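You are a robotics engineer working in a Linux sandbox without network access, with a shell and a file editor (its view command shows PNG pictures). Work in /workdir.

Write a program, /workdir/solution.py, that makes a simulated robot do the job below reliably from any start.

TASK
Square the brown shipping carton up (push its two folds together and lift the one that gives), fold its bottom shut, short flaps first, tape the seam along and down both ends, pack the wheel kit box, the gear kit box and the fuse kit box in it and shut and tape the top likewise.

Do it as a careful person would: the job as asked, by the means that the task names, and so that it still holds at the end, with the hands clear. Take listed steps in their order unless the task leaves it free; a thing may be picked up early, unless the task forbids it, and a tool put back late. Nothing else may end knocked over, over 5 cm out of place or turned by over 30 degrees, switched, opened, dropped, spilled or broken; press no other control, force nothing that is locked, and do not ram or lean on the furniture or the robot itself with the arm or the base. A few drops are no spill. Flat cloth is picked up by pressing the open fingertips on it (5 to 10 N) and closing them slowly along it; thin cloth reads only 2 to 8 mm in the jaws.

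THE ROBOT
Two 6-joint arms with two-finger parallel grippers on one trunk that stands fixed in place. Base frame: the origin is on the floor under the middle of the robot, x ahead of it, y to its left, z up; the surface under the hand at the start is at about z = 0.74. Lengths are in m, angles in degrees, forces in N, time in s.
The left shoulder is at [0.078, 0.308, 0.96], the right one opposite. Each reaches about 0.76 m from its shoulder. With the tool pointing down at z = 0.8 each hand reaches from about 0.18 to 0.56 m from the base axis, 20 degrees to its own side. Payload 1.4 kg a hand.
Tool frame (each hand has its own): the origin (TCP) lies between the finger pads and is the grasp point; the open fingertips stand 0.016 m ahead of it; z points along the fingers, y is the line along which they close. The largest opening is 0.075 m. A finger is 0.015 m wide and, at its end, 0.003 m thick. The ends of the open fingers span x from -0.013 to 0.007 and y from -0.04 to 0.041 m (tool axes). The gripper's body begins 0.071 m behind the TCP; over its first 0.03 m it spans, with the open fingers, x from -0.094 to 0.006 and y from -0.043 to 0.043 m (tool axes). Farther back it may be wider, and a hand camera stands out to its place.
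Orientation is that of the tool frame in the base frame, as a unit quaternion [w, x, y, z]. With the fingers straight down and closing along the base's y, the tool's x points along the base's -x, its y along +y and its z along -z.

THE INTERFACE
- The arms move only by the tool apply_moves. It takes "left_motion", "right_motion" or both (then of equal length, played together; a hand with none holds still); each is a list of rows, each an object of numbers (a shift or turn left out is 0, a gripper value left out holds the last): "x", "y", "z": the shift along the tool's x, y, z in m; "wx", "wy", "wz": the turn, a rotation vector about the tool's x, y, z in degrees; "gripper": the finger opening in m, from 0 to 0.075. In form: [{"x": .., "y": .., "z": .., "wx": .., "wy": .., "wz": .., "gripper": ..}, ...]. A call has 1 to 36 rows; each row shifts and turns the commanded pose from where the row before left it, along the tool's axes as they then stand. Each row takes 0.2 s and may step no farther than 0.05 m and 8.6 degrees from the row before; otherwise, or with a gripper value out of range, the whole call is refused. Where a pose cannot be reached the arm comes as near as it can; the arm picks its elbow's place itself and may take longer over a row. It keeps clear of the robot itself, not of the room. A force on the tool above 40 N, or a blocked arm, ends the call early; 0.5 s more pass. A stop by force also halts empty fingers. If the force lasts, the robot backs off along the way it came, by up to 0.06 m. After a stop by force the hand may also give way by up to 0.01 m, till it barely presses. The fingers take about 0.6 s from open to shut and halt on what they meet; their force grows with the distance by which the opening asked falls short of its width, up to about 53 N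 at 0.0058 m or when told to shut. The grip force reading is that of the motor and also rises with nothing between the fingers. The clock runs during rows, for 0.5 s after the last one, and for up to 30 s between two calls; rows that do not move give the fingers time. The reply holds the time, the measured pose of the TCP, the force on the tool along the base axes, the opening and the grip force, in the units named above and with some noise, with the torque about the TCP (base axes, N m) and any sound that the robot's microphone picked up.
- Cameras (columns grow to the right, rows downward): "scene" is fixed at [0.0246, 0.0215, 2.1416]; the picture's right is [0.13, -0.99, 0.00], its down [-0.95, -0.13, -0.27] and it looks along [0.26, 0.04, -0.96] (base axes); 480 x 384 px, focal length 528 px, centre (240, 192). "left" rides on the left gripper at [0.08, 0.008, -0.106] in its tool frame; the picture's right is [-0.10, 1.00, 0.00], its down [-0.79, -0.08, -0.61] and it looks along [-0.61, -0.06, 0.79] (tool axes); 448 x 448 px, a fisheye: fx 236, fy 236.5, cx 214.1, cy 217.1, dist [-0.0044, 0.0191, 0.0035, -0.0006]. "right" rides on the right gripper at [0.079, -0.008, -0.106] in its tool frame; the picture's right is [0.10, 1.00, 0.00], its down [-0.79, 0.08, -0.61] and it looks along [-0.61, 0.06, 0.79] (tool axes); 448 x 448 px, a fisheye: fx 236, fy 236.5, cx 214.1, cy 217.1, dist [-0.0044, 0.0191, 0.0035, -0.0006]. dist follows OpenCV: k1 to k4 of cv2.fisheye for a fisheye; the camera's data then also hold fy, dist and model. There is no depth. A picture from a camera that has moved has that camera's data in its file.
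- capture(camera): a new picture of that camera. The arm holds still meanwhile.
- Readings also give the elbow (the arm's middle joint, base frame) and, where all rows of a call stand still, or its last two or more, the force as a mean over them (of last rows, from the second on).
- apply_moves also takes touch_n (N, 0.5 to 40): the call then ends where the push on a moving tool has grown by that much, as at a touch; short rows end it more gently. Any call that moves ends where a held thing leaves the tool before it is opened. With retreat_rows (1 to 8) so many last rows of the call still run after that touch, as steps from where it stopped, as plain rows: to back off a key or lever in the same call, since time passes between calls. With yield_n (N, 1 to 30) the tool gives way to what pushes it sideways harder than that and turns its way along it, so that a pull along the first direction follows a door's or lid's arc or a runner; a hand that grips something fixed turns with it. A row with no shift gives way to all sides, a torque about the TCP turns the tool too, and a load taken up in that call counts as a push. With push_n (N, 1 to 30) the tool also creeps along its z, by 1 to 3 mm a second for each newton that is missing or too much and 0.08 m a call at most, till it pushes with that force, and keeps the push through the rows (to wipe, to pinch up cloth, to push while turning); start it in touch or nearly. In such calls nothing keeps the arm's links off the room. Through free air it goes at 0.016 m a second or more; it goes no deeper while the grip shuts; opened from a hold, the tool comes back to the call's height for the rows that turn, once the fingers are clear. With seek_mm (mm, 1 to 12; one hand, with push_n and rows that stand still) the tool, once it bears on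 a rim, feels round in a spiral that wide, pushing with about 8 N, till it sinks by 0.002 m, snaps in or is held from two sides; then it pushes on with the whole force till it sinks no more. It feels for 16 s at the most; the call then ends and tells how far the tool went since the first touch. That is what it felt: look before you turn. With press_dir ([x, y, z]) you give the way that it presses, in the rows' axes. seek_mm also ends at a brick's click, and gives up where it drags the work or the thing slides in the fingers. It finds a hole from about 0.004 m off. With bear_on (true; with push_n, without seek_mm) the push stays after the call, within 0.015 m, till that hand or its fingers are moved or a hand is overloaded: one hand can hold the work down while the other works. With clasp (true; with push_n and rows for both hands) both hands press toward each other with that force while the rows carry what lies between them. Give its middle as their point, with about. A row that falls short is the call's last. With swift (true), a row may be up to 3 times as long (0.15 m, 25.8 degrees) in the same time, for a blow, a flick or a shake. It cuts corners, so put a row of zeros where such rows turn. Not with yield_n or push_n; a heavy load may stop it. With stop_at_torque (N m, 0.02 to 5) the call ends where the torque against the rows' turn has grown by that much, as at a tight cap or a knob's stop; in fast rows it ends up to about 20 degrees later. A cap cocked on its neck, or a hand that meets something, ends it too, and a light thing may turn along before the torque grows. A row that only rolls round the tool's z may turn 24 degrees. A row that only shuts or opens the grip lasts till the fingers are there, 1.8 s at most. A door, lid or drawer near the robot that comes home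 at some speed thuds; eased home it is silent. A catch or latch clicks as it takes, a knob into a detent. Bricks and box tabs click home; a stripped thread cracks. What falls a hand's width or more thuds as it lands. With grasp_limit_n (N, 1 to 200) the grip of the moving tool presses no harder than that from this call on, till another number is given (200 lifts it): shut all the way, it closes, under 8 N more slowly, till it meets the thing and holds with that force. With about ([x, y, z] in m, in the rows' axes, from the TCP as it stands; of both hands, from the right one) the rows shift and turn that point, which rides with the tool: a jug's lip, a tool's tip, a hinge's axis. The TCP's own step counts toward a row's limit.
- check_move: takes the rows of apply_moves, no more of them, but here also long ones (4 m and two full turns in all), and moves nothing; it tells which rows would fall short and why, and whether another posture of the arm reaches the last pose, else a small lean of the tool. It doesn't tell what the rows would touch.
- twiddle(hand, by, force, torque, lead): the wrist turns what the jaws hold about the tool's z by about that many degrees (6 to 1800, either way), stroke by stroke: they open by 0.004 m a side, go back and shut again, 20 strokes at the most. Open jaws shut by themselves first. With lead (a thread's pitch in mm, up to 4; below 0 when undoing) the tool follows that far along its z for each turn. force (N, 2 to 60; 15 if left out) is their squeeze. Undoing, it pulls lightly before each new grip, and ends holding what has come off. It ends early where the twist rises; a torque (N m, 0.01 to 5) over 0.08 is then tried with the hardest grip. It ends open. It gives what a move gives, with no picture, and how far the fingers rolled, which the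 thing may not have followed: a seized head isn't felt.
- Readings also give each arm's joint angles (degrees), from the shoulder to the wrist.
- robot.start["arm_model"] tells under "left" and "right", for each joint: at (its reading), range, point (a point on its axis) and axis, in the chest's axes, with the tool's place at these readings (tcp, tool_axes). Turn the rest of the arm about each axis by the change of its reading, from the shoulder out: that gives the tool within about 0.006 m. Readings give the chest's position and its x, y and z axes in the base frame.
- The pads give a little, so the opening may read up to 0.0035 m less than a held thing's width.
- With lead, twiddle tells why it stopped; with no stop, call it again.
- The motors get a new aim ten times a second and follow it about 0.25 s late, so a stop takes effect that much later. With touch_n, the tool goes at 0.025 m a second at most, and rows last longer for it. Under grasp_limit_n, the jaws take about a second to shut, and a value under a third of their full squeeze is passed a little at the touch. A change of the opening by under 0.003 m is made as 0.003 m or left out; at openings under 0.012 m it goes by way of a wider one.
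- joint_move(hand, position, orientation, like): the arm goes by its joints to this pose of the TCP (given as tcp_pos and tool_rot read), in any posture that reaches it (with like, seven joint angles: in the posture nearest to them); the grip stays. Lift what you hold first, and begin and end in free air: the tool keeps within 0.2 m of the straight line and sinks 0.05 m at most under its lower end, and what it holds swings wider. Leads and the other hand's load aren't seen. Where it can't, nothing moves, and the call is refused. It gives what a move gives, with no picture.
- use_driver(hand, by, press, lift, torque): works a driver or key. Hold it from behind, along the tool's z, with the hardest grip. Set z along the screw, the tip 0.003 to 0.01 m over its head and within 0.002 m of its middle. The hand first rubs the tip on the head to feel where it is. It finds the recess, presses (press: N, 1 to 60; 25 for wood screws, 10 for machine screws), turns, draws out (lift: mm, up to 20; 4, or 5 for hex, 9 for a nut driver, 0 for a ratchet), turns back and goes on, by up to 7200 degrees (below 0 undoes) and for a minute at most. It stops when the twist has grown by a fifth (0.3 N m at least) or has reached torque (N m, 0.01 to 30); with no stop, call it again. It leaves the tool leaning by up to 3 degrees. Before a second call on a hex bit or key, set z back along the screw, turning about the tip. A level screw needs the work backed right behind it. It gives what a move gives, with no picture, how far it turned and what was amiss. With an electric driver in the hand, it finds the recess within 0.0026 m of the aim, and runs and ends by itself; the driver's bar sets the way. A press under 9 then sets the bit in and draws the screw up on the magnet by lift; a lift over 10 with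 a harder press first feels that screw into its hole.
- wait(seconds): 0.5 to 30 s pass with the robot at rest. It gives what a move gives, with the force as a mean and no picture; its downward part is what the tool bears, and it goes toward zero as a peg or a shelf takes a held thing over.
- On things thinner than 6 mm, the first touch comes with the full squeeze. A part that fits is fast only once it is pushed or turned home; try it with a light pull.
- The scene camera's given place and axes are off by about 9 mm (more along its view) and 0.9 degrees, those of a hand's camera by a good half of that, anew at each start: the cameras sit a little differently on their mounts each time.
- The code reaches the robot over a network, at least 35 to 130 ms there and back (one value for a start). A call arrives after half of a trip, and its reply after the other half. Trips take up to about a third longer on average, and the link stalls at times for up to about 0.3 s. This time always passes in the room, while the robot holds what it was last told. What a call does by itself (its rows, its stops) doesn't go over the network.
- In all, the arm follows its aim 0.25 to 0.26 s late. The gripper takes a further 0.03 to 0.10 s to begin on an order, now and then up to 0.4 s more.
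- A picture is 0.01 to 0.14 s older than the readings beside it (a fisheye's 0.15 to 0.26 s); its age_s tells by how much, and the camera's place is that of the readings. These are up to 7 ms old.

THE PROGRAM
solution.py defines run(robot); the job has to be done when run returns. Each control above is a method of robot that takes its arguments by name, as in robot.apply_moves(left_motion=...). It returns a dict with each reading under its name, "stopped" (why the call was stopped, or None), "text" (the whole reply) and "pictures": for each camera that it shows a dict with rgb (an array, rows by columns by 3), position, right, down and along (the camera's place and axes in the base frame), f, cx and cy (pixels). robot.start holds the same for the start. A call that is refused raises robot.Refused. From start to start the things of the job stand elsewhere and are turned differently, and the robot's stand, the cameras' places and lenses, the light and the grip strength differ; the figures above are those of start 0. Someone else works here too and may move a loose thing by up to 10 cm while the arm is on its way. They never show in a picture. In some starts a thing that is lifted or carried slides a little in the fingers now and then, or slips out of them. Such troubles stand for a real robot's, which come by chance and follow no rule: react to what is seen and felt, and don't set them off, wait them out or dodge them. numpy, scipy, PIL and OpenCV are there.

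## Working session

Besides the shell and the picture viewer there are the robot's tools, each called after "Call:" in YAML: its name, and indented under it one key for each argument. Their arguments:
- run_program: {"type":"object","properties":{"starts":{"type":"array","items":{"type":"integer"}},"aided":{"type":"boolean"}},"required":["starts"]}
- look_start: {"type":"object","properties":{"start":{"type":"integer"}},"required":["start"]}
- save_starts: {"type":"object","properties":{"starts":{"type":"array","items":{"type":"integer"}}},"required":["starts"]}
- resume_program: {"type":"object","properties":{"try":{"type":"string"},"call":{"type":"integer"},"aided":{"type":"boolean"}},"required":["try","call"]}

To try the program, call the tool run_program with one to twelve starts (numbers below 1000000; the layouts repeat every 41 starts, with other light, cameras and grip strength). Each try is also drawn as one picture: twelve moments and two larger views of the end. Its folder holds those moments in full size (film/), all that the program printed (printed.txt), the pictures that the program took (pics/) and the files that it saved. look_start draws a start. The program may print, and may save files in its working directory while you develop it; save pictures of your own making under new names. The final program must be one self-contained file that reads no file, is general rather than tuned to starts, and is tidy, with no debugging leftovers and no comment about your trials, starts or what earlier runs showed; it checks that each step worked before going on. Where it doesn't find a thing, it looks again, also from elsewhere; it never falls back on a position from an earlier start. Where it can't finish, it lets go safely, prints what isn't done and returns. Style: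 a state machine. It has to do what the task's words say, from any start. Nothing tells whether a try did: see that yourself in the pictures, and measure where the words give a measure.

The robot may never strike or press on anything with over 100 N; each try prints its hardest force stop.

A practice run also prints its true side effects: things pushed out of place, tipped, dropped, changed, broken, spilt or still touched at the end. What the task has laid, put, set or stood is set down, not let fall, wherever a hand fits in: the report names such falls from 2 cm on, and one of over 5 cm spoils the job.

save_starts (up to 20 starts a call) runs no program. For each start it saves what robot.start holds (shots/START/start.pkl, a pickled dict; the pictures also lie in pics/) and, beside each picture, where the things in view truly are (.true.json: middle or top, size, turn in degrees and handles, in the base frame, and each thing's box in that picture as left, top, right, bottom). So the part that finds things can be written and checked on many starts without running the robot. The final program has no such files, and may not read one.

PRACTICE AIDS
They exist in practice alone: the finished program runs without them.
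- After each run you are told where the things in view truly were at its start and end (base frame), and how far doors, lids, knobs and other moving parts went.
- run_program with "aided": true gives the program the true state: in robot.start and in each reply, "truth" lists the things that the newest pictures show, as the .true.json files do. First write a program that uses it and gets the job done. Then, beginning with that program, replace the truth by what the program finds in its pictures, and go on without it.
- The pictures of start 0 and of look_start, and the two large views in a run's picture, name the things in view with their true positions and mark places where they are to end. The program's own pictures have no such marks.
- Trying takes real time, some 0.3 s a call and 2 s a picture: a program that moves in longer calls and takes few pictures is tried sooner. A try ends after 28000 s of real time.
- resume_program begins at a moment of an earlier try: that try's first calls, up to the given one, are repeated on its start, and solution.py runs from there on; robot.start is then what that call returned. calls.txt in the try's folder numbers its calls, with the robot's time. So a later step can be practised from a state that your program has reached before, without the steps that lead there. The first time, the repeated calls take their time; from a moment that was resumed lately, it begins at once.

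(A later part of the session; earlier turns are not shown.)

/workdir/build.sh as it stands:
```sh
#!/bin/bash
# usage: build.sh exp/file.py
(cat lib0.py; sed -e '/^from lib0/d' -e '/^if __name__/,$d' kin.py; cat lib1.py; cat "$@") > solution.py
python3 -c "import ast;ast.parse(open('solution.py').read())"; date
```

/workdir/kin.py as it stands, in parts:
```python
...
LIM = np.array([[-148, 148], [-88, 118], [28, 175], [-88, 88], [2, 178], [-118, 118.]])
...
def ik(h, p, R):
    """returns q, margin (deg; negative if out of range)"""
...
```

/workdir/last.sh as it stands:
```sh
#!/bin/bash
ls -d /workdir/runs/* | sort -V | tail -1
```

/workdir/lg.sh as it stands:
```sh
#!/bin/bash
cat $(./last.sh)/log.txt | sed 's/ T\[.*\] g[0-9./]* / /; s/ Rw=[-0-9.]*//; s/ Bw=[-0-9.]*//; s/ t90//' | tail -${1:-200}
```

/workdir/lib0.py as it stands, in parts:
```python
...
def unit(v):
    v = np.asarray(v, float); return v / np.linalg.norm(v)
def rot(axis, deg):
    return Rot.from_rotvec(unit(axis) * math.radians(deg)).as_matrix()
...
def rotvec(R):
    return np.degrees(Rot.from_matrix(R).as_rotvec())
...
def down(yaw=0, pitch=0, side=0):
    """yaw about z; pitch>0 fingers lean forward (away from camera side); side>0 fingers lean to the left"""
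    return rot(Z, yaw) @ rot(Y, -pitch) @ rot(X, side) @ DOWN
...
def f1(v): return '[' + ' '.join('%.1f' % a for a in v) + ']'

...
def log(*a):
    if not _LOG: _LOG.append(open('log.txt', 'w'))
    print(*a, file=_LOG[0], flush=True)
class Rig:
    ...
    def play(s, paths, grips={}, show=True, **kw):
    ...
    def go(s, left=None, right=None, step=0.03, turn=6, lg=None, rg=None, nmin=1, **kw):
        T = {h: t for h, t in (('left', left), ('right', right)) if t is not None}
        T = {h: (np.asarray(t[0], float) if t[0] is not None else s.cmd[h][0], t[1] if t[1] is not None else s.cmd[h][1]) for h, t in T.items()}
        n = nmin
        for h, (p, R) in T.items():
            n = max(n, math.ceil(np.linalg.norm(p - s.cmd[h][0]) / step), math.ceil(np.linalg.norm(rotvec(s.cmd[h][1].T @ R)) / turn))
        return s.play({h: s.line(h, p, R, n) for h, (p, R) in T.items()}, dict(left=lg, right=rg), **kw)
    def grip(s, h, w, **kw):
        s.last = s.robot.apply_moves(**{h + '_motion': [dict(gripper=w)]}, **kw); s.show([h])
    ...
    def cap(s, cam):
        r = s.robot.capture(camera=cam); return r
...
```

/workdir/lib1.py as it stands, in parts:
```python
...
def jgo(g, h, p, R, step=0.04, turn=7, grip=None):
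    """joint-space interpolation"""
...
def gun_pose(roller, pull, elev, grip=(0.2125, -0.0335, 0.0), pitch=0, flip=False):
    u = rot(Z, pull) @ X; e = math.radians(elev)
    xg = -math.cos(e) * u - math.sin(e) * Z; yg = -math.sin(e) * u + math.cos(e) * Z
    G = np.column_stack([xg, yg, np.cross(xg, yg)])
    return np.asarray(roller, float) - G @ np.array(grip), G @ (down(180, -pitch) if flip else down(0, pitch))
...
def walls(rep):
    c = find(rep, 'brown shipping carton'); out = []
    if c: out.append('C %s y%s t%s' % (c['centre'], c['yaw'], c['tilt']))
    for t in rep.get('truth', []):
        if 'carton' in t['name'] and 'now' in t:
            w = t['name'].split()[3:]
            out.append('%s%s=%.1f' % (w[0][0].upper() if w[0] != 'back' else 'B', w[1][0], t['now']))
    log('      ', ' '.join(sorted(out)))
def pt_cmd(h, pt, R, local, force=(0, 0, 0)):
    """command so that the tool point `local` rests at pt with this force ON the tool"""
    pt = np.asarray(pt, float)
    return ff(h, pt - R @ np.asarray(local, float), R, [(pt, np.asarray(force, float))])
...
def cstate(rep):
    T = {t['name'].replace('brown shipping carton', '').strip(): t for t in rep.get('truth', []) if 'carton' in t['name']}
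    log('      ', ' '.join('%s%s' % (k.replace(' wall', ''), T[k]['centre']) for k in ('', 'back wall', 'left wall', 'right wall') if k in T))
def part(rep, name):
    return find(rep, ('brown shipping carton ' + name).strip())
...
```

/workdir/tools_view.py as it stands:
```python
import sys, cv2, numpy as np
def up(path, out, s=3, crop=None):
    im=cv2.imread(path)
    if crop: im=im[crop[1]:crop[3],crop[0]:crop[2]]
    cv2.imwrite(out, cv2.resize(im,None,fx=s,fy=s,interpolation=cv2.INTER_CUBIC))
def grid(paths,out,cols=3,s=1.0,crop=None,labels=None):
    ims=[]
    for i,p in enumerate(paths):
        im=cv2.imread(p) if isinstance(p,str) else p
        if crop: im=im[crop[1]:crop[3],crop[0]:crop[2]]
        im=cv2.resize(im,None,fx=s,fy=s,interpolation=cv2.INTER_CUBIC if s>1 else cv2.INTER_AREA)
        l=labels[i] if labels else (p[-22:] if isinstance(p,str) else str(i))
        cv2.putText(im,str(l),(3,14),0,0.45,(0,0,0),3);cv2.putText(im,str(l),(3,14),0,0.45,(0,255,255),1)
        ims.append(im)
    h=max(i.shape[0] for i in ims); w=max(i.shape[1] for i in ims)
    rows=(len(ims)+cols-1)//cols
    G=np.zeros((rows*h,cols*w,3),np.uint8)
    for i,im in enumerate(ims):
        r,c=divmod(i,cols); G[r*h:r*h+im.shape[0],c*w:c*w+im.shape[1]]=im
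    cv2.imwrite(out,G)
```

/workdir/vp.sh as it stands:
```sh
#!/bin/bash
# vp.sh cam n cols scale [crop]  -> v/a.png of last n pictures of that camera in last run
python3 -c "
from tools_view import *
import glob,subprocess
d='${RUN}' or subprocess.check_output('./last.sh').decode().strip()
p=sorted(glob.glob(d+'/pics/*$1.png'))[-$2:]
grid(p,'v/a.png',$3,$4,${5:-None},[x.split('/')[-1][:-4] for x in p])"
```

```bash
cd /workdir; cat exp/e5.py exp/e4.py | head -50; RUN=runs/012_start4 ./vp.sh left 4 2 1.3
```

```text
def run(robot):
    g = Rig(robot)
    pull = 150; u = rot(Z, pull) @ X; C = np.array([0.55, -0.25, 0.765]); gp = ((0.19, -0.0335, 0), 20, True)
    g.cmd['right'] = gun_pose(C - 0.06 * u + 0.04 * Z, pull, 35, *gp)
    gun_path(g, 'right', [(C - 0.06 * u + 0.04 * Z, 35), (C - 0.06 * u - 0.04 * Z, 35)], pull, gp)
    for e in (25, 15):
        p, R = g.cmd['right']
        g.go(right=(p, rot(np.cross(u, Z), 10) @ R))
        truth(g.cap('left'), 'tape')
    p, R = g.cmd['right']
    g.go(right=(p + 0.07 * u, R), step=0.01)
    truth(g.cap('left'), 'tape')
    g.cap('scene')
    p, R = g.cmd['right']
    g.go(right=(p + 0.12 * Z, R), step=0.01)
    truth(g.cap('left'), 'tape')
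    g.cap('scene')
def run(robot):
    g = Rig(robot)
    c = np.array([0.493, -0.562, 0.769]); Rg = rot(Z, 19)
    hp = c + Rg @ np.array([-0.05, -0.017, 0]); R = Rg @ down(180, -20)
    g.go(left=([0.45, 0.1, 0.95], down(-80, 40)))
    jgo(g, 'right', hp + [0, 0, 0.10], R, grip=0.06)
    settle(g, 'right', hp + [0, 0, 0.10], R)
    g.cap('right')
    g.go(right=(hp + [0, 0, -0.003], R), step=0.02)
    settle(g, 'right', hp + [0, 0, -0.003], R)
    g.grip('right', 0.0)
    g.go(right=(hp + [0, 0, 0.13], R), step=0.02)
    truth(g.cap('right'), 'tape')
    pull = 150; u = rot(Z, pull) @ X; C = np.array([0.55, -0.25, 0.765]); gp = ((0.19, -0.0335, 0), 20, True)
    jgo(g, 'right', *gun_pose(C - 0.06 * u + 0.10 * Z, pull, 35, *gp))
    truth(g.cap('right'), 'tape')
    g.go(left=([0.54, 0.0, 0.85], down(-80, 45)))
    gun_path(g, 'right', [(C - 0.06 * u + 0.10 * Z, 35), (C - 0.06 * u + 0.04 * Z, 35)], pull, gp)
    truth(g.cap('left'), 'tape')
    gun_path(g, 'right', [(C - 0.06 * u + 0.04 * Z, 35), (C - 0.06 * u - 0.02 * Z, 35)], pull, gp)
    truth(g.cap('left'), 'tape')
    gun_path(g, 'right', [(C - 0.06 * u - 0.02 * Z, 35), (C + 0.04 * u - 0.02 * Z, 35)], pull, gp)
    truth(g.cap('left'), '')
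    gun_path(g, 'right', [(C + 0.04 * u - 0.02 * Z, 35), (C + 0.04 * u - 0.01 * Z, 70)], pull, gp)
    truth(g.cap('left'), 'tape')
    gun_path(g, 'right', [(C + 0.04 * u - 0.01 * Z, 70), (C + 0.04 * u - 0.00 * Z, 110)], pull, gp)
    truth(g.cap('left'), 'tape')
    gun_path(g, 'right', [(C + 0.04 * u - 0.00 * Z, 110), (C + 0.04 * u + 0.05 * Z, 100)], pull, gp)
    truth(g.cap('left'), 'tape')
    g.cap('scene')
```

View /workdir/v/a.png

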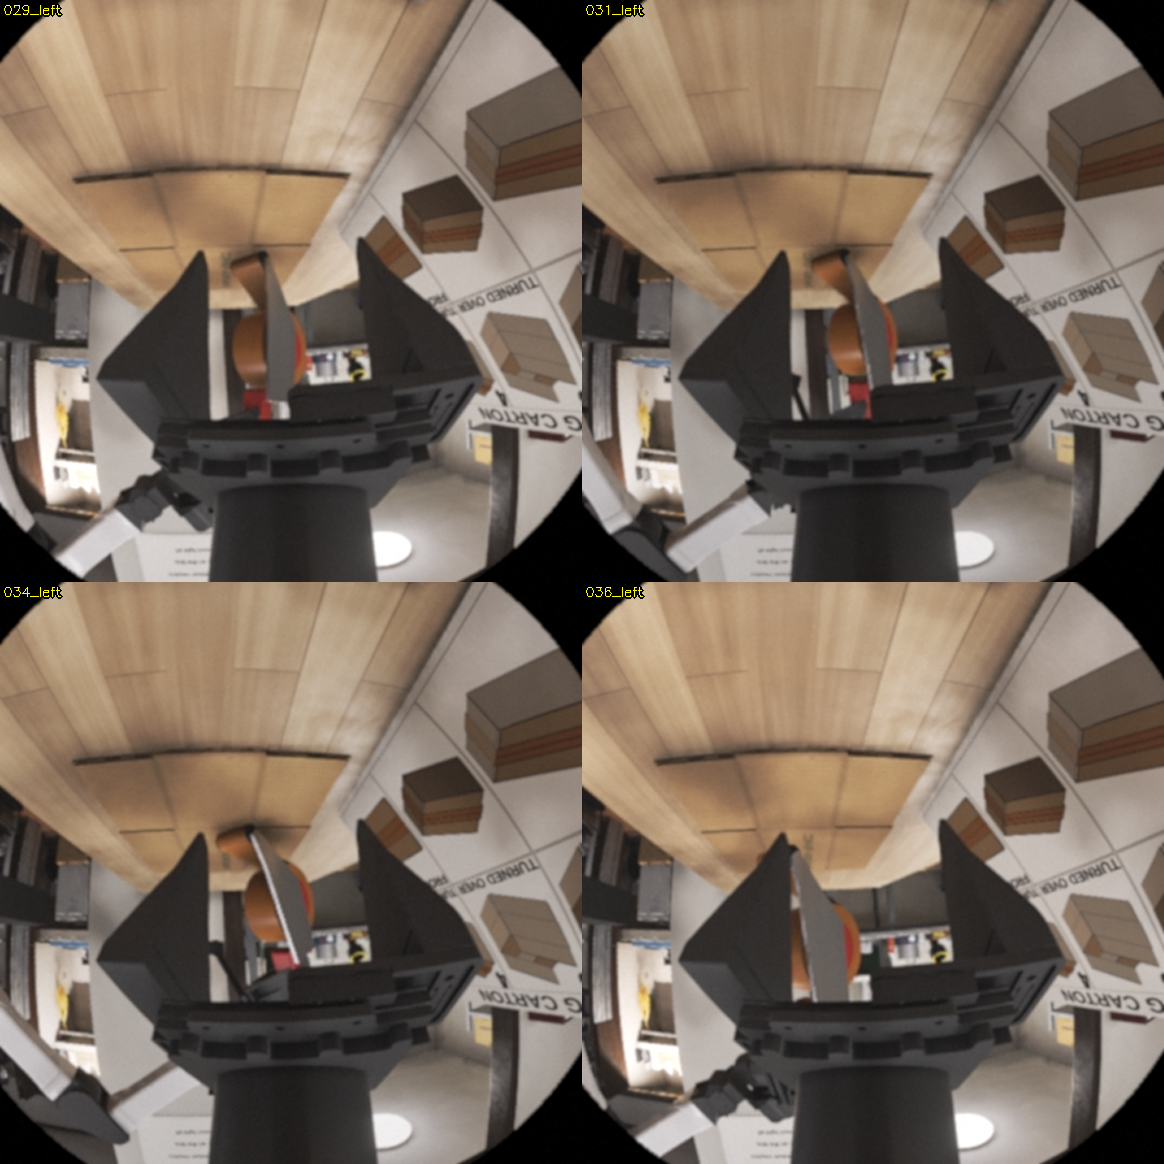

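```bash
cd /workdir; cat >> lib1.py <<'EOF'
def boxframe(rep):
    l, r = part(rep, 'left wall'), part(rep, 'right wall')
    l, r = np.array(l['centre']), np.array(r['centre'])
    return (l + r) / 2, unit((l - r) * [1, 1, 0])
def az(v): return math.degrees(math.atan2(v[1], v[0]))
SH = dict(left=np.array([0.06, 0.3, 0.96]), right=np.array([0.06, -0.3, 0.96]))
def facing(h, p, n, lean, tilt):
    """fingers lean toward -n, closing along the edge; tilted away from the shoulder along the edge"""
    t = np.cross(Z, n); k = np.dot(unit((p - SH[h]) * [1, 1, 0]), t)
    return rot(n, tilt * k) @ down(az(-n), lean)
class Flap:
    def __init__(s, h, H, n, lean=35, tilt=14):
        s.h, s.H, s.n = h, H, n; s.R = facing(h, H, n, lean, tilt)
    def __call__(s, d, z, F=0.0, Fz=0.0):
        return pt_cmd(s.h, s.H + z * Z + (0.003 - d) * s.n, s.R, (-0.01, 0, 0.016), F * s.n + Fz * Z)
def chain(g, keys, step=0.008, turn=5, grips={}, **kw):
    """keys: list of {hand: pose}; one call through all"""
    hs = list(keys[0]); paths = {h: [] for h in hs}; cur = {h: g.cmd[h] for h in hs}
    for k in keys:
        n = max(max(math.ceil(np.linalg.norm(k[h][0] - cur[h][0]) / step), math.ceil(np.linalg.norm(rotvec(cur[h][1].T @ k[h][1])) / turn), 1) for h in hs)
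        for h in hs:
            p0, R0 = cur[h]; w = Rot.from_matrix(R0.T @ k[h][1]).as_rotvec()
            paths[h] += [(p0 + (k[h][0] - p0) * i / n, R0 @ Rot.from_rotvec(w * i / n).as_matrix()) for i in range(1, n + 1)]
            cur[h] = k[h]
    for h in hs:
        m = min(ik(h, *p)[1] for p in paths[h])
        if m < 0: log('!! margin', h, round(m, 1))
    return g.play(paths, grips, **kw)
def crease(g, A, B, k=1.0, zb=0.0):
    chain(g, [{A.h: A(-0.03, 0.062), B.h: B(-0.03, zb)}], step=0.02)
    K = [(0, 0.062, 1.5, 0), (0.02, 0.062, 4, 0), (0.04, 0.062, 7, 0), (0.05, 0.045, 4.5, 2), (0.06, 0.028, 3, 3), (0.06, 0.008, 1, 4)]
    chain(g, [{A.h: A(d, z, k * F, k * Fz), B.h: B(0, zb, k * F)} for d, z, F, Fz in K], step=0.01)
    walls(g.cap('scene'))
    chain(g, [{A.h: A(0.045, 0.05), B.h: B(0, zb)}, {A.h: A(-0.01, 0.07), B.h: B(-0.02, zb)}], step=0.02)
    r = g.cap('scene'); walls(r); return r
EOF
cat > exp/e22.py <<'EOF'
def run(robot):
    g = Rig(robot)
    r = g.cap('scene'); walls(r)
    def ends(r):
        c, u = boxframe(r); return Flap('left', c + 0.111 * u + 0.047 * Z, u), Flap('right', c - 0.111 * u + 0.047 * Z, -u)
    L, R = ends(r)
    g.go(left=(g.cmd['left'][0] + 0.08 * Z + 0.04 * Y, down(0, 15, -35)), right=(g.cmd['right'][0] + 0.08 * Z - 0.04 * Y, down(0, 15, 35)))
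    g.go(left=L(-0.04, 0.03), right=R(-0.04, 0.062), lg=0.055, rg=0.055)
    L, R = ends(crease(g, R, L))
    L, R = ends(crease(g, L, R))
    both = lambda *a: dict(left=L(*a), right=R(*a))
    chain(g, [both(0.01, 0.075)], step=0.02)
    chain(g, [both(0.045, 0.045, 1, 1), both(0.058, 0.0, 0, 4), both(0.045, -0.04, -1, 4)], step=0.01)
    walls(g.cap('scene'))
    chain(g, [both(0.03, -0.06, -2, 4)], step=0.01)
    walls(g.cap('scene'))
    chain(g, [both(0.018, -0.065, -3, 4)], step=0.01)
    walls(g.cap('scene'))
    chain(g, [both(0.045, -0.04), both(0.058, 0), both(0.045, 0.05), both(0.0, 0.1)], step=0.015)
    r = g.cap('scene'); walls(r); cstate(r)
EOF
./build.sh exp/e22.py
```

```text
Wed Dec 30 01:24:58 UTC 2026
```

Call:
resume_program:
  try: "022_start32"
  call: 43
  aided: true

```text
start 32: the program ran to its end; ended at 100 s after 22 calls; force stops 0; side effects: none; picture: runs/026_start32/film.png
truly, at the start (base frame, m): brown shipping carton middle [0.425, -0.16, 0.742], turned -90.0 degrees; wheel kit box middle [0.425, 0.185, 0.765], turned -90.0 degrees; brown shipping carton inside top [0.38, -0.16, 0.818], turned -90.0 degrees; gear kit box middle [0.517, 0.185, 0.768], turned -90.0 degrees; fuse kit box middle [0.337, 0.185, 0.762], turned -90.0 degrees; oak board middle [0.35, 0.44, 0.865], turned -90.0 degrees; battery lead middle [0.444, 0.623, 0.854], turned -90.0 degrees; brown shipping carton back wall middle [0.425, -0.31, 0.751], turned to 178.0 degrees (shut 90.0, open 0.0); battery lead middle [0.48, 0.623, 0.854], turned -90.0 degrees; brown shipping carton back bottom flap middle [0.336, -0.31, 0.751], turned to 0.0 degrees (shut 90.0, open 0.0); sanding block middle [0.51, 0.4, 0.865], turned -90.0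 degrees; brown shipping carton back top flap middle [0.514, -0.31, 0.751], turned to 0.0 degrees (shut 90.0, open 0.0); brown shipping carton front bottom flap middle [0.336, -0.16, 0.742], turned to 0.0 degrees (shut 90.0, open 0.0); brown shipping carton left wall middle [0.425, -0.125, 0.748], turned to 2.0 degrees (shut 90.0, open 0.0); brown shipping carton left bottom flap middle [0.34, -0.125, 0.748], turned to 0.0 degrees (shut 90.0, open 0.0); brown shipping carton front top flap middle [0.514, -0.16, 0.742], turned to 0.0 degrees (shut 90.0, open 0.0)
truly, at the end (base frame, m): brown shipping carton middle [0.326, -0.141, 0.866], turned -84.0 degrees; wheel kit box middle [0.425, 0.185, 0.765], turned -90.0 degrees; brown shipping carton inside top [0.402, -0.133, 0.911], turned -84.0 degrees; gear kit box middle [0.52, 0.192, 0.768], turned -91.0 degrees; fuse kit box middle [0.337, 0.185, 0.762], turned -90.0 degrees; brown shipping carton right bottom flap middle [0.411, -0.211, 0.922], turned to 76.7 degrees (shut 90.0, open 0.0); brown shipping carton left bottom flap middle [0.394, -0.063, 0.92], turned to 79.1 degrees (shut 90.0, open 0.0); brown shipping carton left wall middle [0.392, -0.025, 0.866], turned to 87.4 degrees (shut 90.0, open 0.0); brown shipping carton right wall middle [0.414, -0.248, 0.866], turned to 87.4 degrees (shut 90.0, open 0.0); brown shipping carton back bottom flap middle [0.48, -0.132, 0.955], turned to -0.5 degrees (shut 90.0, open 0.0); brown shipping carton front bottom flap middle [0.325, -0.141, 0.955], turned to -1.4 degrees (shut 90.0, open 0.0); brown shipping carton back wall middle [0.48, -0.132, 0.866], turned to 92.6 degrees (shut 90.0, open 0.0); brown shipping carton left top flap middle [0.392, -0.026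, 0.782], turned to 1.0 degrees (shut 90.0, open 0.0); brown shipping carton right top flap middle [0.413, -0.248, 0.782], turned to -0.0 degrees (shut 90.0, open 0.0); brown shipping carton front top flap middle [0.327, -0.141, 0.778], turned to 1.3 degrees (shut 90.0, open 0.0); brown shipping carton back top flap middle [0.479, -0.133, 0.778], turned to 1.2 degrees (shut 90.0, open 0.0)
truly, parts that move: brown shipping carton back wall turns from 90 (shut) to 0 (open) degrees: 178 at the start, 89 to 178 on the way, 92.6 at the end; brown shipping carton back bottom flap turns from 90 (shut) to 0 (open) degrees: 0 at the start, -0.5 to 0 on the way, -0.5 at the end; brown shipping carton back top flap turns from 90 (shut) to 0 (open) degrees: 0 at the start, 0 to 4.3 on the way, 1.2 at the end; brown shipping carton front bottom flap turns from 90 (shut) to 0 (open) degrees: 0 at the start, -4.2 to 0.4 on the way, -1.4 at the end; brown shipping carton left wall turns from 90 (shut) to 0 (open) degrees: 2 at the start, 2 to 91 on the way, 87.4 at the end; brown shipping carton left bottom flap turns from 90 (shut) to 0 (open) degrees: 0 at the start, 0 to 143.7 on the way, 79.1 at the end; brown shipping carton front top flap turns from 90 (shut) to 0 (open) degrees: 0 at the start, -1.9 to 1.9 on the way, 1.3 at the end; brown shipping carton right wall turns from 90 (shut) to 0 (open) degrees: 91 at the start, 87 to 91 on the way, 87.4 at the end
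```

```bash
cd /workdir; ./lg.sh; tail -3 $(./last.sh)/calls.txt
```

```text
       Bb=0.0 Bt=-0.0 C [0.331, -0.131, 0.866] y-87.0 Fb=0.4 Ft=1.0 Lb=-0.0 Lt=1.0 Lw=91.0 Rb=-0.0 Rt=-0.0
t66.5 l p[0.3950 0.0678 0.9759] e[-2.2 -0.9 6.0] er[-0.7 -0.0 -0.3] F[5.2 -2.1 2.7] q[22, 14, 97, 41, 62, 24] 
t66.5 r p[0.4206 -0.3208 0.9708] e[-2.9 -2.4 -1.0] er[-1.3 0.3 -0.1] F[6.3 -2.5 2.9] q[-17, 25, 82, 71, 54, -21] 
t70.3 l p[0.3984 0.0499 0.9513] e[0.9 4.3 1.0] er[0.1 0.3 1.5] F[5.5 -2.8 2.3] q[32, 13, 101, 37, 68, -50] 
t70.3 r p[0.4133 -0.3018 0.9823] e[-2.1 -5.1 0.1] er[-0.4 0.6 -1.5] F[5.2 -2.8 2.1] q[-11, 10, 95, 70, 53, -105] 
t71.3 r p[0.4138 -0.2917 0.9829] e[-1.1 -5.0 0.7] er[-0.7 -0.7 0.8] F[5.1 -2.5 2.0] q[-9, 9, 96, 69, 53, -106] 
t71.3 l p[0.4005 0.0418 0.9362] e[2.4 6.2 15.9] er[-0.5 -2.1 -0.2] F[0.7 0.6 2.8] q[33, 13, 104, 32, 68, -52] 
t76.2 r p[0.4100 -0.1914 0.9416] e[11.1 6.7 27.5] er[2.9 -6.3 1.5] F[0.7 -0.5 8.6] q[8, 5, 113, 43, 54, -86] 
t76.2 l p[0.3988 0.0070 0.9308] e[-1.1 6.3 7.9] er[0.0 -2.1 -0.7] F[-4.3 3.8 -1.3] q[38, 17, 101, 29, 70, -48] 
       Bb=0.0 Bt=-0.0 C [0.336, -0.125, 0.866] y-85.0 Fb=-3.1 Ft=1.1 Lb=6.4 Lt=1.0 Lw=87.4 Rb=87.1 Rt=-0.0
t78.2 r p[0.4125 -0.2702 0.9916] e[-1.3 -3.4 1.4] er[-1.8 -2.0 -0.4] F[-6.3 1.5 -2.3] q[-5, 6, 98, 66, 55, -99] 
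t78.2 l p[0.4033 0.0257 0.9209] e[4.7 0.1 0.6] er[0.5 -1.9 0.3] F[4.8 -4.1 0.8] q[35, 17, 103, 29, 70, -50] 
       Bb=0.0 Bt=0.1 C [0.335, -0.129, 0.866] y-86.0 Fb=-1.4 Ft=1.3 Lb=1.4 Lt=1.0 Lw=87.5 Rb=43.5 Rt=-0.0
t79.7 l p[0.3996 0.0359 0.9763] e[1.6 1.6 -6.0] er[0.6 -2.0 -0.4] F[-1.6 -0.7 -2.6] q[34, 13, 95, 41, 70, -50] 
t79.7 r p[0.4197 -0.2921 0.9317] e[-2.3 -4.6 11.5] er[-2.0 -1.1 -0.1] F[1.3 1.0 2.0] q[-9, 11, 105, 58, 55, -106] 
t84.9 l p[0.4075 -0.0643 0.9510] e[12.8 -15.3 44.7] er[-6.5 -6.0 -1.2] F[0.2 -1.0 6.1] q[44, 26, 86, 31, 72, -41] 
t84.9 r p[0.4186 -0.2557 0.9201] e[-0.1 -2.2 -0.6] er[-0.8 -1.0 1.2] F[3.2 -0.5 -0.5] q[-3, 11, 108, 52, 53, -101] 
       Bb=-0.1 Bt=0.5 C [0.328, -0.134, 0.866] y-83.0 Fb=-1.5 Ft=0.7 Lb=74.9 Lt=1.0 Lw=87.0 Rb=43.5 Rt=-0.0
t87.2 l p[0.4080 0.0136 0.9949] e[8.5 -0.8 4.6] er[0.2 -2.6 0.7] F[5.9 -4.3 1.7] q[37, 16, 88, 44, 72, -47] 
t87.2 r p[0.4184 -0.2782 0.9206] e[-2.8 -0.6 0.4] er[-0.7 -1.2 0.4] F[-3.7 2.0 -2.0] q[-7, 11, 108, 54, 54, -104] 
       Bb=-0.1 Bt=0.5 C [0.328, -0.134, 0.866] y-83.0 Fb=-1.5 Ft=0.7 Lb=37.0 Lt=1.0 Lw=87.0 Rb=43.5 Rt=-0.0
t88.9 l p[0.3895 -0.0022 0.9925] e[0.8 5.5 -2.8] er[0.5 -1.2 -0.6] F[1.2 -0.2 -1.3] q[40, 16, 88, 44, 73, -42] 
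t88.9 r p[0.4176 -0.2524 0.9871] e[0.2 -3.7 -8.1] er[-0.4 -1.3 0.8] F[0.5 -1.2 -2.5] q[-3, 9, 96, 68, 54, -103] 
t93.3 l p[0.3936 -0.0443 0.8915] e[13.4 -20.4 36.9] er[-5.7 -5.4 -0.9] F[-0.1 -4.1 7.9] q[44, 26, 99, 21, 75, -38] 
t93.3 r p[0.4131 -0.2079 0.8980] e[9.8 15.0 32.1] er[4.0 -4.2 1.0] F[1.3 3.6 13.1] q[4, 10, 116, 40, 53, -93] 
       Bb=-0.5 Bt=0.6 C [0.327, -0.134, 0.866] y-83.0 Fb=-3.7 Ft=1.9 Lb=143.6 Lt=1.0 Lw=87.4 Rb=137.9 Rt=-0.0
t94.8 l p[0.3987 -0.0484 0.8899] e[22.4 -45.1 57.1] er[-10.9 -7.7 -1.6] F[1.4 -8.0 11.3] q[43, 25, 103, 14, 73, -37] 
t94.8 r p[0.4171 -0.2082 0.8989] e[11.0 33.3 52.8] er[8.6 -4.3 0.7] F[-3.1 9.5 21.3] q[2, 11, 116, 39, 49, -93] 
       Bb=-0.5 Bt=3.2 C [0.33, -0.133, 0.866] y-83.0 Fb=-3.9 Ft=-0.8 Lb=138.3 Lt=1.0 Lw=87.4 Rb=133.5 Rt=-0.0
t96.0 l p[0.3999 -0.0482 0.8913] e[26.8 -62.0 65.5] er[-14.4 -9.0 -2.4] F[1.0 -12.1 10.9] q[42, 24, 105, 10, 71, -38] 
t96.0 r p[0.4186 -0.2085 0.9008] e[9.6 48.7 59.6] er[12.7 -4.4 1.2] F[-3.8 13.4 21.5] q[1, 12, 116, 39, 45, -95] 
       Bb=-0.5 Bt=4.3 C [0.332, -0.133, 0.866] y-83.0 Fb=-4.2 Ft=-1.9 Lb=134.9 Lt=1.0 Lw=87.4 Rb=129.7 Rt=-0.0
t100.3 l p[0.3883 0.0038 1.0127] e[0.8 1.5 -7.6] er[1.0 -1.6 0.6] F[-1.1 0.5 -3.5] q[40, 15, 84, 48, 74, -42] 
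t100.3 r p[0.4157 -0.2603 1.0222] e[-2.9 -1.7 2.0] er[-2.2 -2.5 -0.1] F[-6.8 2.0 -3.2] q[-3, 8, 89, 74, 55, -103] 
       Bb=-0.5 Bt=1.2 C [0.326, -0.141, 0.866] y-84.0 Fb=-1.4 Ft=1.3 Lb=79.1 Lt=1.0 Lw=87.4 Rb=76.7 Rt=-0.0
       [0.326, -0.141, 0.866] back[0.48, -0.132, 0.866] left[0.392, -0.025, 0.866] right[0.414, -0.248, 0.866]
63 96.1 s capture
64 100.3 s apply_moves
65 100.4 s capture
```

```bash
cd /workdir; cat > t_gun.py <<'EOF'
from geo import *
exec(open('lib1.py').read())
import itertools
for top in (0.918,0.843):
 for cx,cy in ((0.40,-0.10),(0.40,-0.02),(0.45,-0.1),(0.35,-0.05)):
  for pull in (90,110,130,150,165,180):
    u=rot(Z,pull)@X; C=np.array([cx,cy,top]); out=[]
    for r,e in [(C-0.122*u-0.05*Z,110),(C-0.122*u-0.05*Z,90),(C-0.11*u+0.012*Z,70),(C+0.012*Z,50),(C+0.122*u+0.012*Z,45),(C+0.122*u-0.05*Z,20),(C+0.122*u-0.05*Z,-10),(C+0.122*u-0.05*Z,-30)]:
        q,m=ik('right',*gun_pose(r,pull,e,(0.19,-0.0335,0),20,True)); k=np.argmin(np.minimum(q-LIM[:,0],LIM[:,1]-q))
        out.append('%4d(J%d)'%(m,k+1))
    print(top,cx,cy,pull,' '.join(out))
EOF
python t_gun.py; python - <<'EOF'
import sys; sys.path.insert(0,'/workdir')
from tools_view import *
import glob
print(sorted(glob.glob('/workdir/runs/00[4-8]*/pics/*right.png'))[:30])
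EOF
```

```text
0.918 0.4 -0.1 90   32(J3)   39(J3)   45(J5)   19(J5)  -37(J3)  -89(J3) -163(J4) -139(J6)
0.918 0.4 -0.1 110   47(J5)   47(J3)   57(J3)   34(J5)   21(J5)    9(J5)   -6(J6)  -42(J6)
0.918 0.4 -0.1 130   33(J5)   49(J5)   60(J3)   50(J3)   32(J5)   18(J5)   -6(J4)  -29(J4)
0.918 0.4 -0.1 150   23(J5)   33(J5)   48(J5)   41(J3)   41(J3)   24(J3)  -30(J4)  -52(J4)
0.918 0.4 -0.1 165  -36(J3)   24(J5)   33(J5)   39(J3)   32(J3)    2(J3)  -59(J4)  -76(J4)
0.918 0.4 -0.1 180 -112(J4)  -14(J3)   22(J5)   32(J5)   19(J2)   -6(J3) -162(J2) -149(J2)
0.918 0.4 -0.02 90   31(J3)   43(J3)   35(J5)   14(J3) -116(J3) -185(J4) -254(J4) -223(J4)
0.918 0.4 -0.02 110   47(J3)   49(J3)   61(J5)   30(J5)    0(J3)  -14(J3)  -39(J3)  -74(J6)
0.918 0.4 -0.02 130   43(J5)   61(J5)   66(J3)   49(J5)   31(J5)   18(J5)    7(J6)  -25(J6)
0.918 0.4 -0.02 150   30(J5)   42(J5)   60(J5)   50(J3)   46(J5)   29(J5)  -11(J4)  -32(J4)
0.918 0.4 -0.02 165  -19(J3)   31(J5)   44(J5)   45(J3)   40(J3)   18(J3)  -34(J4)  -54(J4)
0.918 0.4 -0.02 180  -97(J3)  -14(J3)   30(J5)   45(J3)   32(J3)   -3(J3)  -72(J4)  -80(J4)
0.918 0.45 -0.1 90   39(J3)   45(J3)   51(J5)   24(J5)  -38(J3)  -65(J3) -105(J6) -127(J6)
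0.918 0.45 -0.1 110   49(J5)   56(J3)   64(J3)   40(J5)   26(J5)   14(J5)    3(J6)  -31(J6)
0.918 0.45 -0.1 130   34(J5)   49(J5)   69(J3)   54(J3)   39(J5)   25(J5)   -2(J4)  -24(J4)
0.918 0.45 -0.1 150  -14(J3)   33(J5)   46(J5)   45(J3)   42(J3)   22(J3)  -30(J4)  -50(J4)
0.918 0.45 -0.1 165  -82(J3)    9(J3)   32(J5)   44(J3)   32(J3)    0(J3)  -64(J4)  -75(J4)
0.918 0.45 -0.1 180 -160(J4)  -57(J3)   21(J5)   29(J5)   30(J2)  -20(J2) -147(J2) -144(J2)
0.918 0.35 -0.05 90   26(J3)   37(J3)   31(J5)   14(J5)  -95(J3) -166(J4) -222(J4) -203(J4)
0.918 0.35 -0.05 110   39(J3)   40(J3)   56(J3)   25(J5)   16(J5)   -5(J3)  -45(J6)  -66(J6)
0.918 0.35 -0.05 130   39(J5)   51(J3)   56(J3)   42(J5)   25(J5)   12(J5)    0(J4)  -34(J6)
0.918 0.35 -0.05 150   27(J5)   40(J5)   59(J5)   43(J3)   37(J5)   20(J5)  -18(J4)  -42(J4)
0.918 0.35 -0.05 165   19(J3)   29(J5)   42(J5)   39(J3)   37(J3)   17(J3)  -39(J4)  -61(J4)
0.918 0.35 -0.05 180  -53(J3)   22(J5)   28(J5)   38(J3)   30(J2)   -2(J3)  -73(J4)  -86(J4)
0.843 0.4 -0.1 90   18(J3)   23(J3)   43(J3)   19(J5)  -14(J3)  -79(J3) -186(J4) -174(J4)
0.843 0.4 -0.1 110   39(J3)   33(J3)   40(J3)   34(J5)   21(J5)    9(J5)   -6(J6)  -42(J6)
0.843 0.4 -0.1 130   33(J5)   49(J5)   44(J3)   35(J3)   32(J5)   18(J5)  -11(J4)  -27(J4)
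0.843 0.4 -0.1 150   23(J5)   33(J5)   48(J5)   25(J3)   27(J3)    9(J4)  -37(J4)  -50(J4)
0.843 0.4 -0.1 165  -14(J3)   24(J5)   33(J5)   22(J3)   15(J3)  -17(J4)  -63(J4)  -70(J4)
0.843 0.4 -0.1 180  -87(J3)   18(J3)   22(J5)   26(J3)    9(J2) -113(J2) -156(J2) -141(J2)
0.843 0.4 -0.02 90   17(J3)   29(J3)   35(J5)   16(J5)  -88(J3) -177(J3) -273(J4) -255(J4)
0.843 0.4 -0.02 110   35(J3)   35(J3)   49(J3)   30(J5)   19(J5)  -14(J3)  -63(J3) -111(J6)
0.843 0.4 -0.02 130   43(J5)   50(J3)   50(J3)   49(J5)   31(J5)   18(J5)    7(J6)  -25(J6)
0.843 0.4 -0.02 150   30(J5)   42(J5)   57(J3)   36(J3)   42(J3)   20(J4)  -18(J4)  -31(J4)
0.843 0.4 -0.02 165    5(J3)   31(J5)   44(J5)   30(J3)   25(J3)    0(J4)  -41(J4)  -52(J4)
0.843 0.4 -0.02 180  -72(J3)   23(J5)   30(J5)   29(J3)   14(J3)  -39(J4)  -72(J4)  -73(J4)
0.843 0.45 -0.1 90   27(J3)   31(J3)   50(J3)   24(J5)  -14(J3)  -57(J3) -129(J6) -162(J6)
0.843 0.45 -0.1 110   49(J5)   43(J3)   48(J3)   40(J5)   26(J5)   14(J5)    3(J6)  -35(J6)
0.843 0.45 -0.1 130   34(J5)   49(J5)   53(J3)   40(J3)   39(J5)   25(J5)   -8(J4)  -22(J4)
0.843 0.45 -0.1 150   20(J3)   33(J5)   46(J5)   30(J3)   27(J3)    3(J4)  -37(J4)  -48(J4)
0.843 0.45 -0.1 165  -56(J3)   24(J5)   32(J5)   29(J3)   15(J3)  -28(J4)  -67(J4)  -69(J4)
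0.843 0.45 -0.1 180 -137(J3)  -26(J3)   21(J5)   29(J5)   14(J3) -111(J2) -147(J2) -138(J2)
0.843 0.35 -0.05 90   10(J3)   20(J3)   31(J5)   14(J5)  -66(J3) -160(J4) -240(J4) -235(J4)
0.843 0.35 -0.05 110   26(J3)   25(J3)   39(J3)   25(J5)   16(J5)    5(J5)  -72(J6) -104(J6)
0.843 0.35 -0.05 130   39(J5)   38(J3)   40(J3)   42(J3)   25(J5)   12(J5)   -3(J4)  -34(J6)
0.843 0.35 -0.05 150   27(J5)   40(J5)   46(J3)   28(J3)   37(J5)   20(J5)  -24(J4)  -40(J4)
0.843 0.35 -0.05 165   20(J5)   29(J5)   42(J5)   22(J3)   21(J3)    4(J4)  -45(J4)  -58(J4)
0.843 0.35 -0.05 180  -26(J3)   22(J5)   28(J5)   21(J3)   13(J3)  -31(J4)  -74(J4)  -78(J4)
['/workdir/runs/004_start4/pics/000_right.png', '/workdir/runs/005_start4/pics/000_right.png', '/workdir/runs/005_start4/pics/004_right.png', '/workdir/runs/005_start4/pics/007_right.png', '/workdir/runs/005_start4/pics/009_right.png', '/workdir/runs/006_start4/pics/000_right.png', '/workdir/runs/006_start4/pics/005_right.png', '/workdir/runs/006_start4/pics/010_right.png', '/workdir/runs/006_start4/pics/013_right.png', '/workdir/runs/006_start4/pics/015_right.png', '/workdir/runs/008_start4/pics/000_right.png', '/workdir/runs/008_start4/pics/006_right.png', '/workdir/runs/008_start4/pics/013_right.png', '/workdir/runs/008_start4/pics/017_right.png']
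```

```bash
cd /workdir; cat > exp/e23.py <<'EOF'
def run(robot):
    g = Rig(robot)
    r = g.cap('scene'); c, u = boxframe(r)
    def pinch(c, u, dz=0):
        v = np.cross(u, Z); return pt_cmd('left', c + 0.077 * v + 0.04 * u + (0.095 + dz) * Z, down(az(-u), 35), (0, 0, 0))
    g.go(right=([0.33, -0.36, 1.03], down(50, 25)), left=pinch(c, u, 0.07), lg=0.05)
    g.go(left=pinch(c, u), step=0.015)
    g.grip('left', 0.0, grasp_limit_n=15)
    c1, u1 = np.array([0.41, -0.10, c[2]]), rot(Z, 130) @ X
    g.go(left=pinch(c1, u1, 0.006), step=0.01, turn=3)
    g.go(left=pinch(c1, u1), lg=0.0)
    g.grip('left', 0.04, grasp_limit_n=200)
    g.go(left=pinch(c1, u1, 0.07))
    r = g.cap('scene'); walls(r)
    def sides(r):
        c, u = boxframe(r); v = np.cross(u, Z)
        return Flap('left', c + 0.077 * v + 0.051 * Z, v, 35, 25), Flap('right', c - 0.077 * v + 0.051 * Z, -v, 40)
    L, R = sides(r)
    jgo(g, 'left', *L(-0.04, 0.12), grip=0.055)
    g.go(right=R(-0.05, 0.1), rg=0.055)
    L, R = sides(crease(g, R, L, 1.5))
    L, R = sides(crease(g, L, R, 1.5))
EOF
./build.sh exp/e23.py
```

```text
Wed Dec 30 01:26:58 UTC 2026
```

Call:
resume_program:
  try: "026_start32"
  call: 64
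  aided: true

```text
start 32: the program ran to its end; ended at 138 s after 21 calls; force stops 0; side effects: none; picture: runs/027_start32/film.png
truly, at the start (base frame, m): brown shipping carton middle [0.425, -0.16, 0.742], turned -90.0 degrees; wheel kit box middle [0.425, 0.185, 0.765], turned -90.0 degrees; brown shipping carton inside top [0.38, -0.16, 0.818], turned -90.0 degrees; gear kit box middle [0.517, 0.185, 0.768], turned -90.0 degrees; fuse kit box middle [0.337, 0.185, 0.762], turned -90.0 degrees; oak board middle [0.35, 0.44, 0.865], turned -90.0 degrees; battery lead middle [0.444, 0.623, 0.854], turned -90.0 degrees; brown shipping carton back wall middle [0.425, -0.31, 0.751], turned to 178.0 degrees (shut 90.0, open 0.0); battery lead middle [0.48, 0.623, 0.854], turned -90.0 degrees; brown shipping carton back bottom flap middle [0.336, -0.31, 0.751], turned to 0.0 degrees (shut 90.0, open 0.0); sanding block middle [0.51, 0.4, 0.865], turned -90.0 degrees; brown shipping carton back top flap middle [0.514, -0.31, 0.751], turned to 0.0 degrees (shut 90.0, open 0.0); brown shipping carton front bottom flap middle [0.336, -0.16, 0.742], turned to 0.0 degrees (shut 90.0, open 0.0); brown shipping carton left wall middle [0.425, -0.125, 0.748], turned to 2.0 degrees (shut 90.0, open 0.0); brown shipping carton left bottom flap middle [0.34, -0.125, 0.748], turned to 0.0 degrees (shut 90.0, open 0.0); brown shipping carton front top flap middle [0.514, -0.16, 0.742], turned to 0.0 degrees (shut 90.0, open 0.0)
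truly, at the end (base frame, m): brown shipping carton middle [0.42, -0.127, 0.866], turned -92.0 degrees; wheel kit box middle [0.425, 0.185, 0.765], turned -90.0 degrees; brown shipping carton inside top [0.497, -0.129, 0.911], turned -92.0 degrees; gear kit box middle [0.52, 0.192, 0.768], turned -91.0 degrees; fuse kit box middle [0.337, 0.185, 0.762], turned -90.0 degrees; brown shipping carton front bottom flap middle [0.421, -0.127, 0.955], turned to 1.4 degrees (shut 90.0, open 0.0); brown shipping carton left bottom flap middle [0.497, -0.058, 0.921], turned to 78.9 degrees (shut 90.0, open 0.0); brown shipping carton left wall middle [0.5, -0.02, 0.866], turned to 87.6 degrees (shut 90.0, open 0.0); brown shipping carton front top flap middle [0.42, -0.127, 0.778], turned to -0.2 degrees (shut 90.0, open 0.0); brown shipping carton right bottom flap middle [0.496, -0.207, 0.922], turned to 76.5 degrees (shut 90.0, open 0.0); brown shipping carton right wall middle [0.494, -0.244, 0.866], turned to 87.6 degrees (shut 90.0, open 0.0); brown shipping carton left top flap middle [0.5, -0.021, 0.782], turned to 1.0 degrees (shut 90.0, open 0.0); brown shipping carton back bottom flap middle [0.574, -0.137, 0.955], turned to -0.9 degrees (shut 90.0, open 0.0); brown shipping carton back wall middle [0.573, -0.137, 0.866], turned to 92.4 degrees (shut 90.0, open 0.0); brown shipping carton right top flap middle [0.494, -0.244, 0.782], turned to -0.0 degrees (shut 90.0, open 0.0); order board middle [0.425, 0.185, 0.744], turned -90.0 degrees
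truly, parts that move: brown shipping carton back wall turns from 90 (shut) to 0 (open) degrees: 178 at the start, 89 to 178 on the way, 92.4 at the end; brown shipping carton back bottom flap turns from 90 (shut) to 0 (open) degrees: 0 at the start, -0.9 to 0 on the way, -0.9 at the end; brown shipping carton back top flap turns from 90 (shut) to 0 (open) degrees: 0 at the start, 0 to 4.3 on the way, 1.3 at the end; brown shipping carton front bottom flap turns from 90 (shut) to 0 (open) degrees: 0 at the start, -4.2 to 1.4 on the way, 1.4 at the end; brown shipping carton left wall turns from 90 (shut) to 0 (open) degrees: 2 at the start, 2 to 91 on the way, 87.6 at the end; brown shipping carton left bottom flap turns from 90 (shut) to 0 (open) degrees: 0 at the start, 0 to 143.7 on the way, 78.9 at the end; brown shipping carton front top flap turns from 90 (shut) to 0 (open) degrees: 0 at the start, -1.9 to 1.9 on the way, -0.2 at the end; brown shipping carton right wall turns from 90 (shut) to 0 (open) degrees: 91 at the start, 87 to 91 on the way, 87.6 at the end
```

```bash
cd /workdir; ./lg.sh; tail -3 $(./last.sh)/calls.txt
```

```text
t102.9 l p[0.4441 -0.0642 1.0307] e[-2.7 1.7 23.1] er[-1.5 -3.0 -0.9] F[-7.3 4.9 -3.7] q[39, 50, 24, 77, 66, -41] 
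t102.9 r p[0.3387 -0.3603 1.0301] e[8.7 -0.3 0.1] er[1.2 -0.4 2.2] F[5.0 -1.5 3.5] q[-19, -1, 94, 78, 65, -69] 
t104.3 l p[0.4587 -0.0771 0.9755] e[-10.1 6.5 18.8] er[0.2 -0.4 -0.7] F[-7.0 4.3 -1.7] q[39, 58, 22, 74, 66, -41] 
t108.0 l p[0.4654 -0.0825 0.9810] e[-3.4 1.1 24.3] er[-1.1 -2.0 -0.8] F[-1.9 0.5 1.3] q[39, 60, 16, 75, 66, -41] 
t111.0 l p[0.4374 -0.0198 0.9729] e[-5.9 0.1 5.9] er[0.3 0.4 -2.4] F[6.7 -6.0 1.8] q[39, 28, 75, 43, 82, -11] 
t111.8 l p[0.4368 -0.0187 0.9663] e[-6.5 1.2 5.3] er[0.2 0.7 -1.5] F[6.1 -6.6 1.5] q[39, 28, 76, 42, 82, -10] 
t113.0 l p[0.4378 -0.0194 0.9667] e[-5.5 0.5 5.7] er[0.0 0.5 -1.4] F[6.0 -6.0 2.0] q[39, 28, 76, 42, 82, -10] 
t114.2 l p[0.4422 -0.0226 1.0459] e[-1.1 -2.7 14.9] er[-2.3 -2.4 -1.4] F[-4.0 1.9 -2.7] q[38, 28, 59, 55, 82, -10] 
       Bb=-0.9 Bt=1.2 C [0.337, -0.124, 0.866] y-90.0 Fb=-1.4 Ft=1.2 Lb=79.0 Lt=1.0 Lw=87.4 Rb=76.6 Rt=-0.0
!! out of range left [34.5 65.7 13.8 123.9 58.4 -158.3] -40.273249566223114
t117.2 l p[0.4289 0.0104 0.9983] e[48.8 19.7 48.0] er[18.5 -7.6 66.5] F[-6.2 3.2 -3.0] q[37, 43, 41, 87, 72, -79] 
   >> ['left hand out of reach, approached as far as the arm can: row 11 (row 11: joint 4 at its end (1 is at the shoulder); short by 0.001 m and 3.0 degrees)']
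t119.6 r p[0.2587 -0.1316 1.0259] e[-7.4 -4.2 3.1] er[0.2 2.4 4.9] F[-0.7 -1.7 -1.9] q[47, -26, 119, 53, 110, 39] 
!! margin left -40.1
t121.0 r p[0.2804 -0.1321 0.9949] e[-5.7 -4.5 10.1] er[0.8 1.0 0.2] F[-1.6 1.5 1.7] q[44, -23, 125, 44, 111, 41] 
t121.0 l p[0.4453 0.0484 0.9134] e[45.2 76.5 37.3] er[21.9 -6.3 65.0] F[7.8 -4.3 0.8] q[32, 41, 63, 72, 71, -86] 
!! margin left -39.3
t127.2 r p[0.3614 -0.1376 0.9222] e[0.9 1.8 15.8] er[1.6 -0.7 0.2] F[-1.0 0.4 4.9] q[31, -4, 126, 24, 104, 30] 
t127.2 l p[0.4515 0.0224 0.9130] e[66.7 61.1 31.5] er[19.8 -5.8 64.9] F[9.2 -5.5 2.6] q[33, 45, 56, 73, 68, -84] 
       Bb=-0.9 C [0.395, -0.128, 0.866] y-91.0 Fb=1.4 Ft=0.8 Lb=78.9 Lt=1.0 Lw=87.6 Rb=76.5 Rt=-0.0
!! margin left -39.2
t129.3 r p[0.3101 -0.1232 0.9993] e[4.0 4.6 6.5] er[1.7 0.3 1.6] F[2.9 0.7 0.8] q[40, -18, 122, 40, 108, 36] 
t129.3 l p[0.4471 0.0383 0.9129] e[49.5 69.7 35.2] er[20.9 -5.4 64.7] F[7.5 -5.2 1.2] q[32, 42, 61, 72, 70, -85] 
       Bb=-0.9 Bt=1.3 C [0.395, -0.128, 0.866] y-91.0 Fb=1.4 Ft=0.8 Lb=78.9 Lt=1.0 Lw=87.6 Rb=76.5
!! margin left -42.2
t130.9 l p[0.4324 0.0444 0.9450] e[32.6 47.9 40.4] er[19.4 -6.5 65.0] F[6.0 -3.6 0.6] q[32, 38, 61, 76, 70, -85] 
t130.9 r p[0.3399 -0.1294 0.9319] e[-4.7 0.9 9.1] er[0.9 1.1 0.2] F[-0.5 1.2 2.9] q[36, -10, 131, 24, 107, 34] 
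!! margin left -41.9
t135.7 l p[0.4385 0.0287 0.9036] e[56.3 61.2 41.7] er[19.6 -5.2 64.9] F[8.8 -5.1 3.6] q[33, 46, 56, 76, 67, -85] 
t135.7 r p[0.3858 -0.1291 0.9415] e[4.6 1.3 13.6] er[2.1 -1.3 -0.4] F[-0.4 -1.9 2.2] q[31, -5, 126, 18, 106, 31] 
       Bb=-0.9 C [0.42, -0.127, 0.866] y-92.0 Fb=1.4 Ft=-0.2 Lb=78.9 Lt=1.0 Lw=87.6 Rb=76.5 Rt=-0.0
!! margin left -41.3
t137.7 l p[0.4318 0.0335 0.9515] e[38.1 41.6 38.4] er[19.7 -6.0 64.6] F[9.0 -5.6 2.1] q[34, 40, 55, 80, 70, -84] 
t137.7 r p[0.3578 -0.1276 0.9265] e[3.2 2.9 3.7] er[1.1 0.8 1.1] F[5.7 4.1 2.2] q[34, -7, 129, 20, 106, 32] 
       Bb=-0.9 C [0.42, -0.127, 0.866] y-92.0 Fb=1.4 Ft=-0.2 Lb=78.9 Lt=1.0 Lw=87.6 Rb=76.5 Rt=-0.0
83 135.8 s capture
84 137.7 s apply_moves
85 137.8 s capture
```

```bash
cd /workdir; python - <<'EOF'
from kin import *
import json
for l in open('runs/027_start32/data.jsonl').readlines()[:7]:
    d=json.loads(l); q,m=ik(d['h'],d['cp'],np.array(d['cR'])); print(d['h'],d['t'],f1(q),round(m,1),d['q'])
EOF
```

```text
left 102.9 [38.8 57.7 13.8 82.4 65.8 -39.9] -14.2 [39.1, 50.1, 0.0, 23.8, 77.1, 66.3, -40.8]
right 102.9 [-18.4 -3.5 96.1 77.7 66.9 -66.4] 10.3 [-18.7, -1.2, 0.0, 93.9, 78.5, 65.2, -68.9]
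left 104.3 [38.8 64.2 13.8 75.9 65.8 -39.9] -14.2 [39.1, 57.5, 0.0, 22.4, 74.2, 66.0, -40.6]
left 108.0 [38.8 64.2 13.8 75.9 65.8 -39.9] -14.2 [39.0, 60.3, 0.0, 16.3, 75.3, 65.9, -40.6]
left 111.0 [38.5 28.7 75.5 41.3 83.4 -9.5] 46.7 [38.6, 28.2, 0.0, 74.8, 43.2, 82.1, -11.3]
left 111.8 [38.5 28.7 76.8 40.0 83.4 -9.5] 48.0 [38.6, 28.1, 0.0, 76.3, 42.0, 82.4, -10.5]
left 113.0 [38.5 28.7 76.8 40.0 83.4 -9.5] 48.0 [38.6, 28.1, 0.0, 76.4, 41.6, 82.4, -10.5]
```

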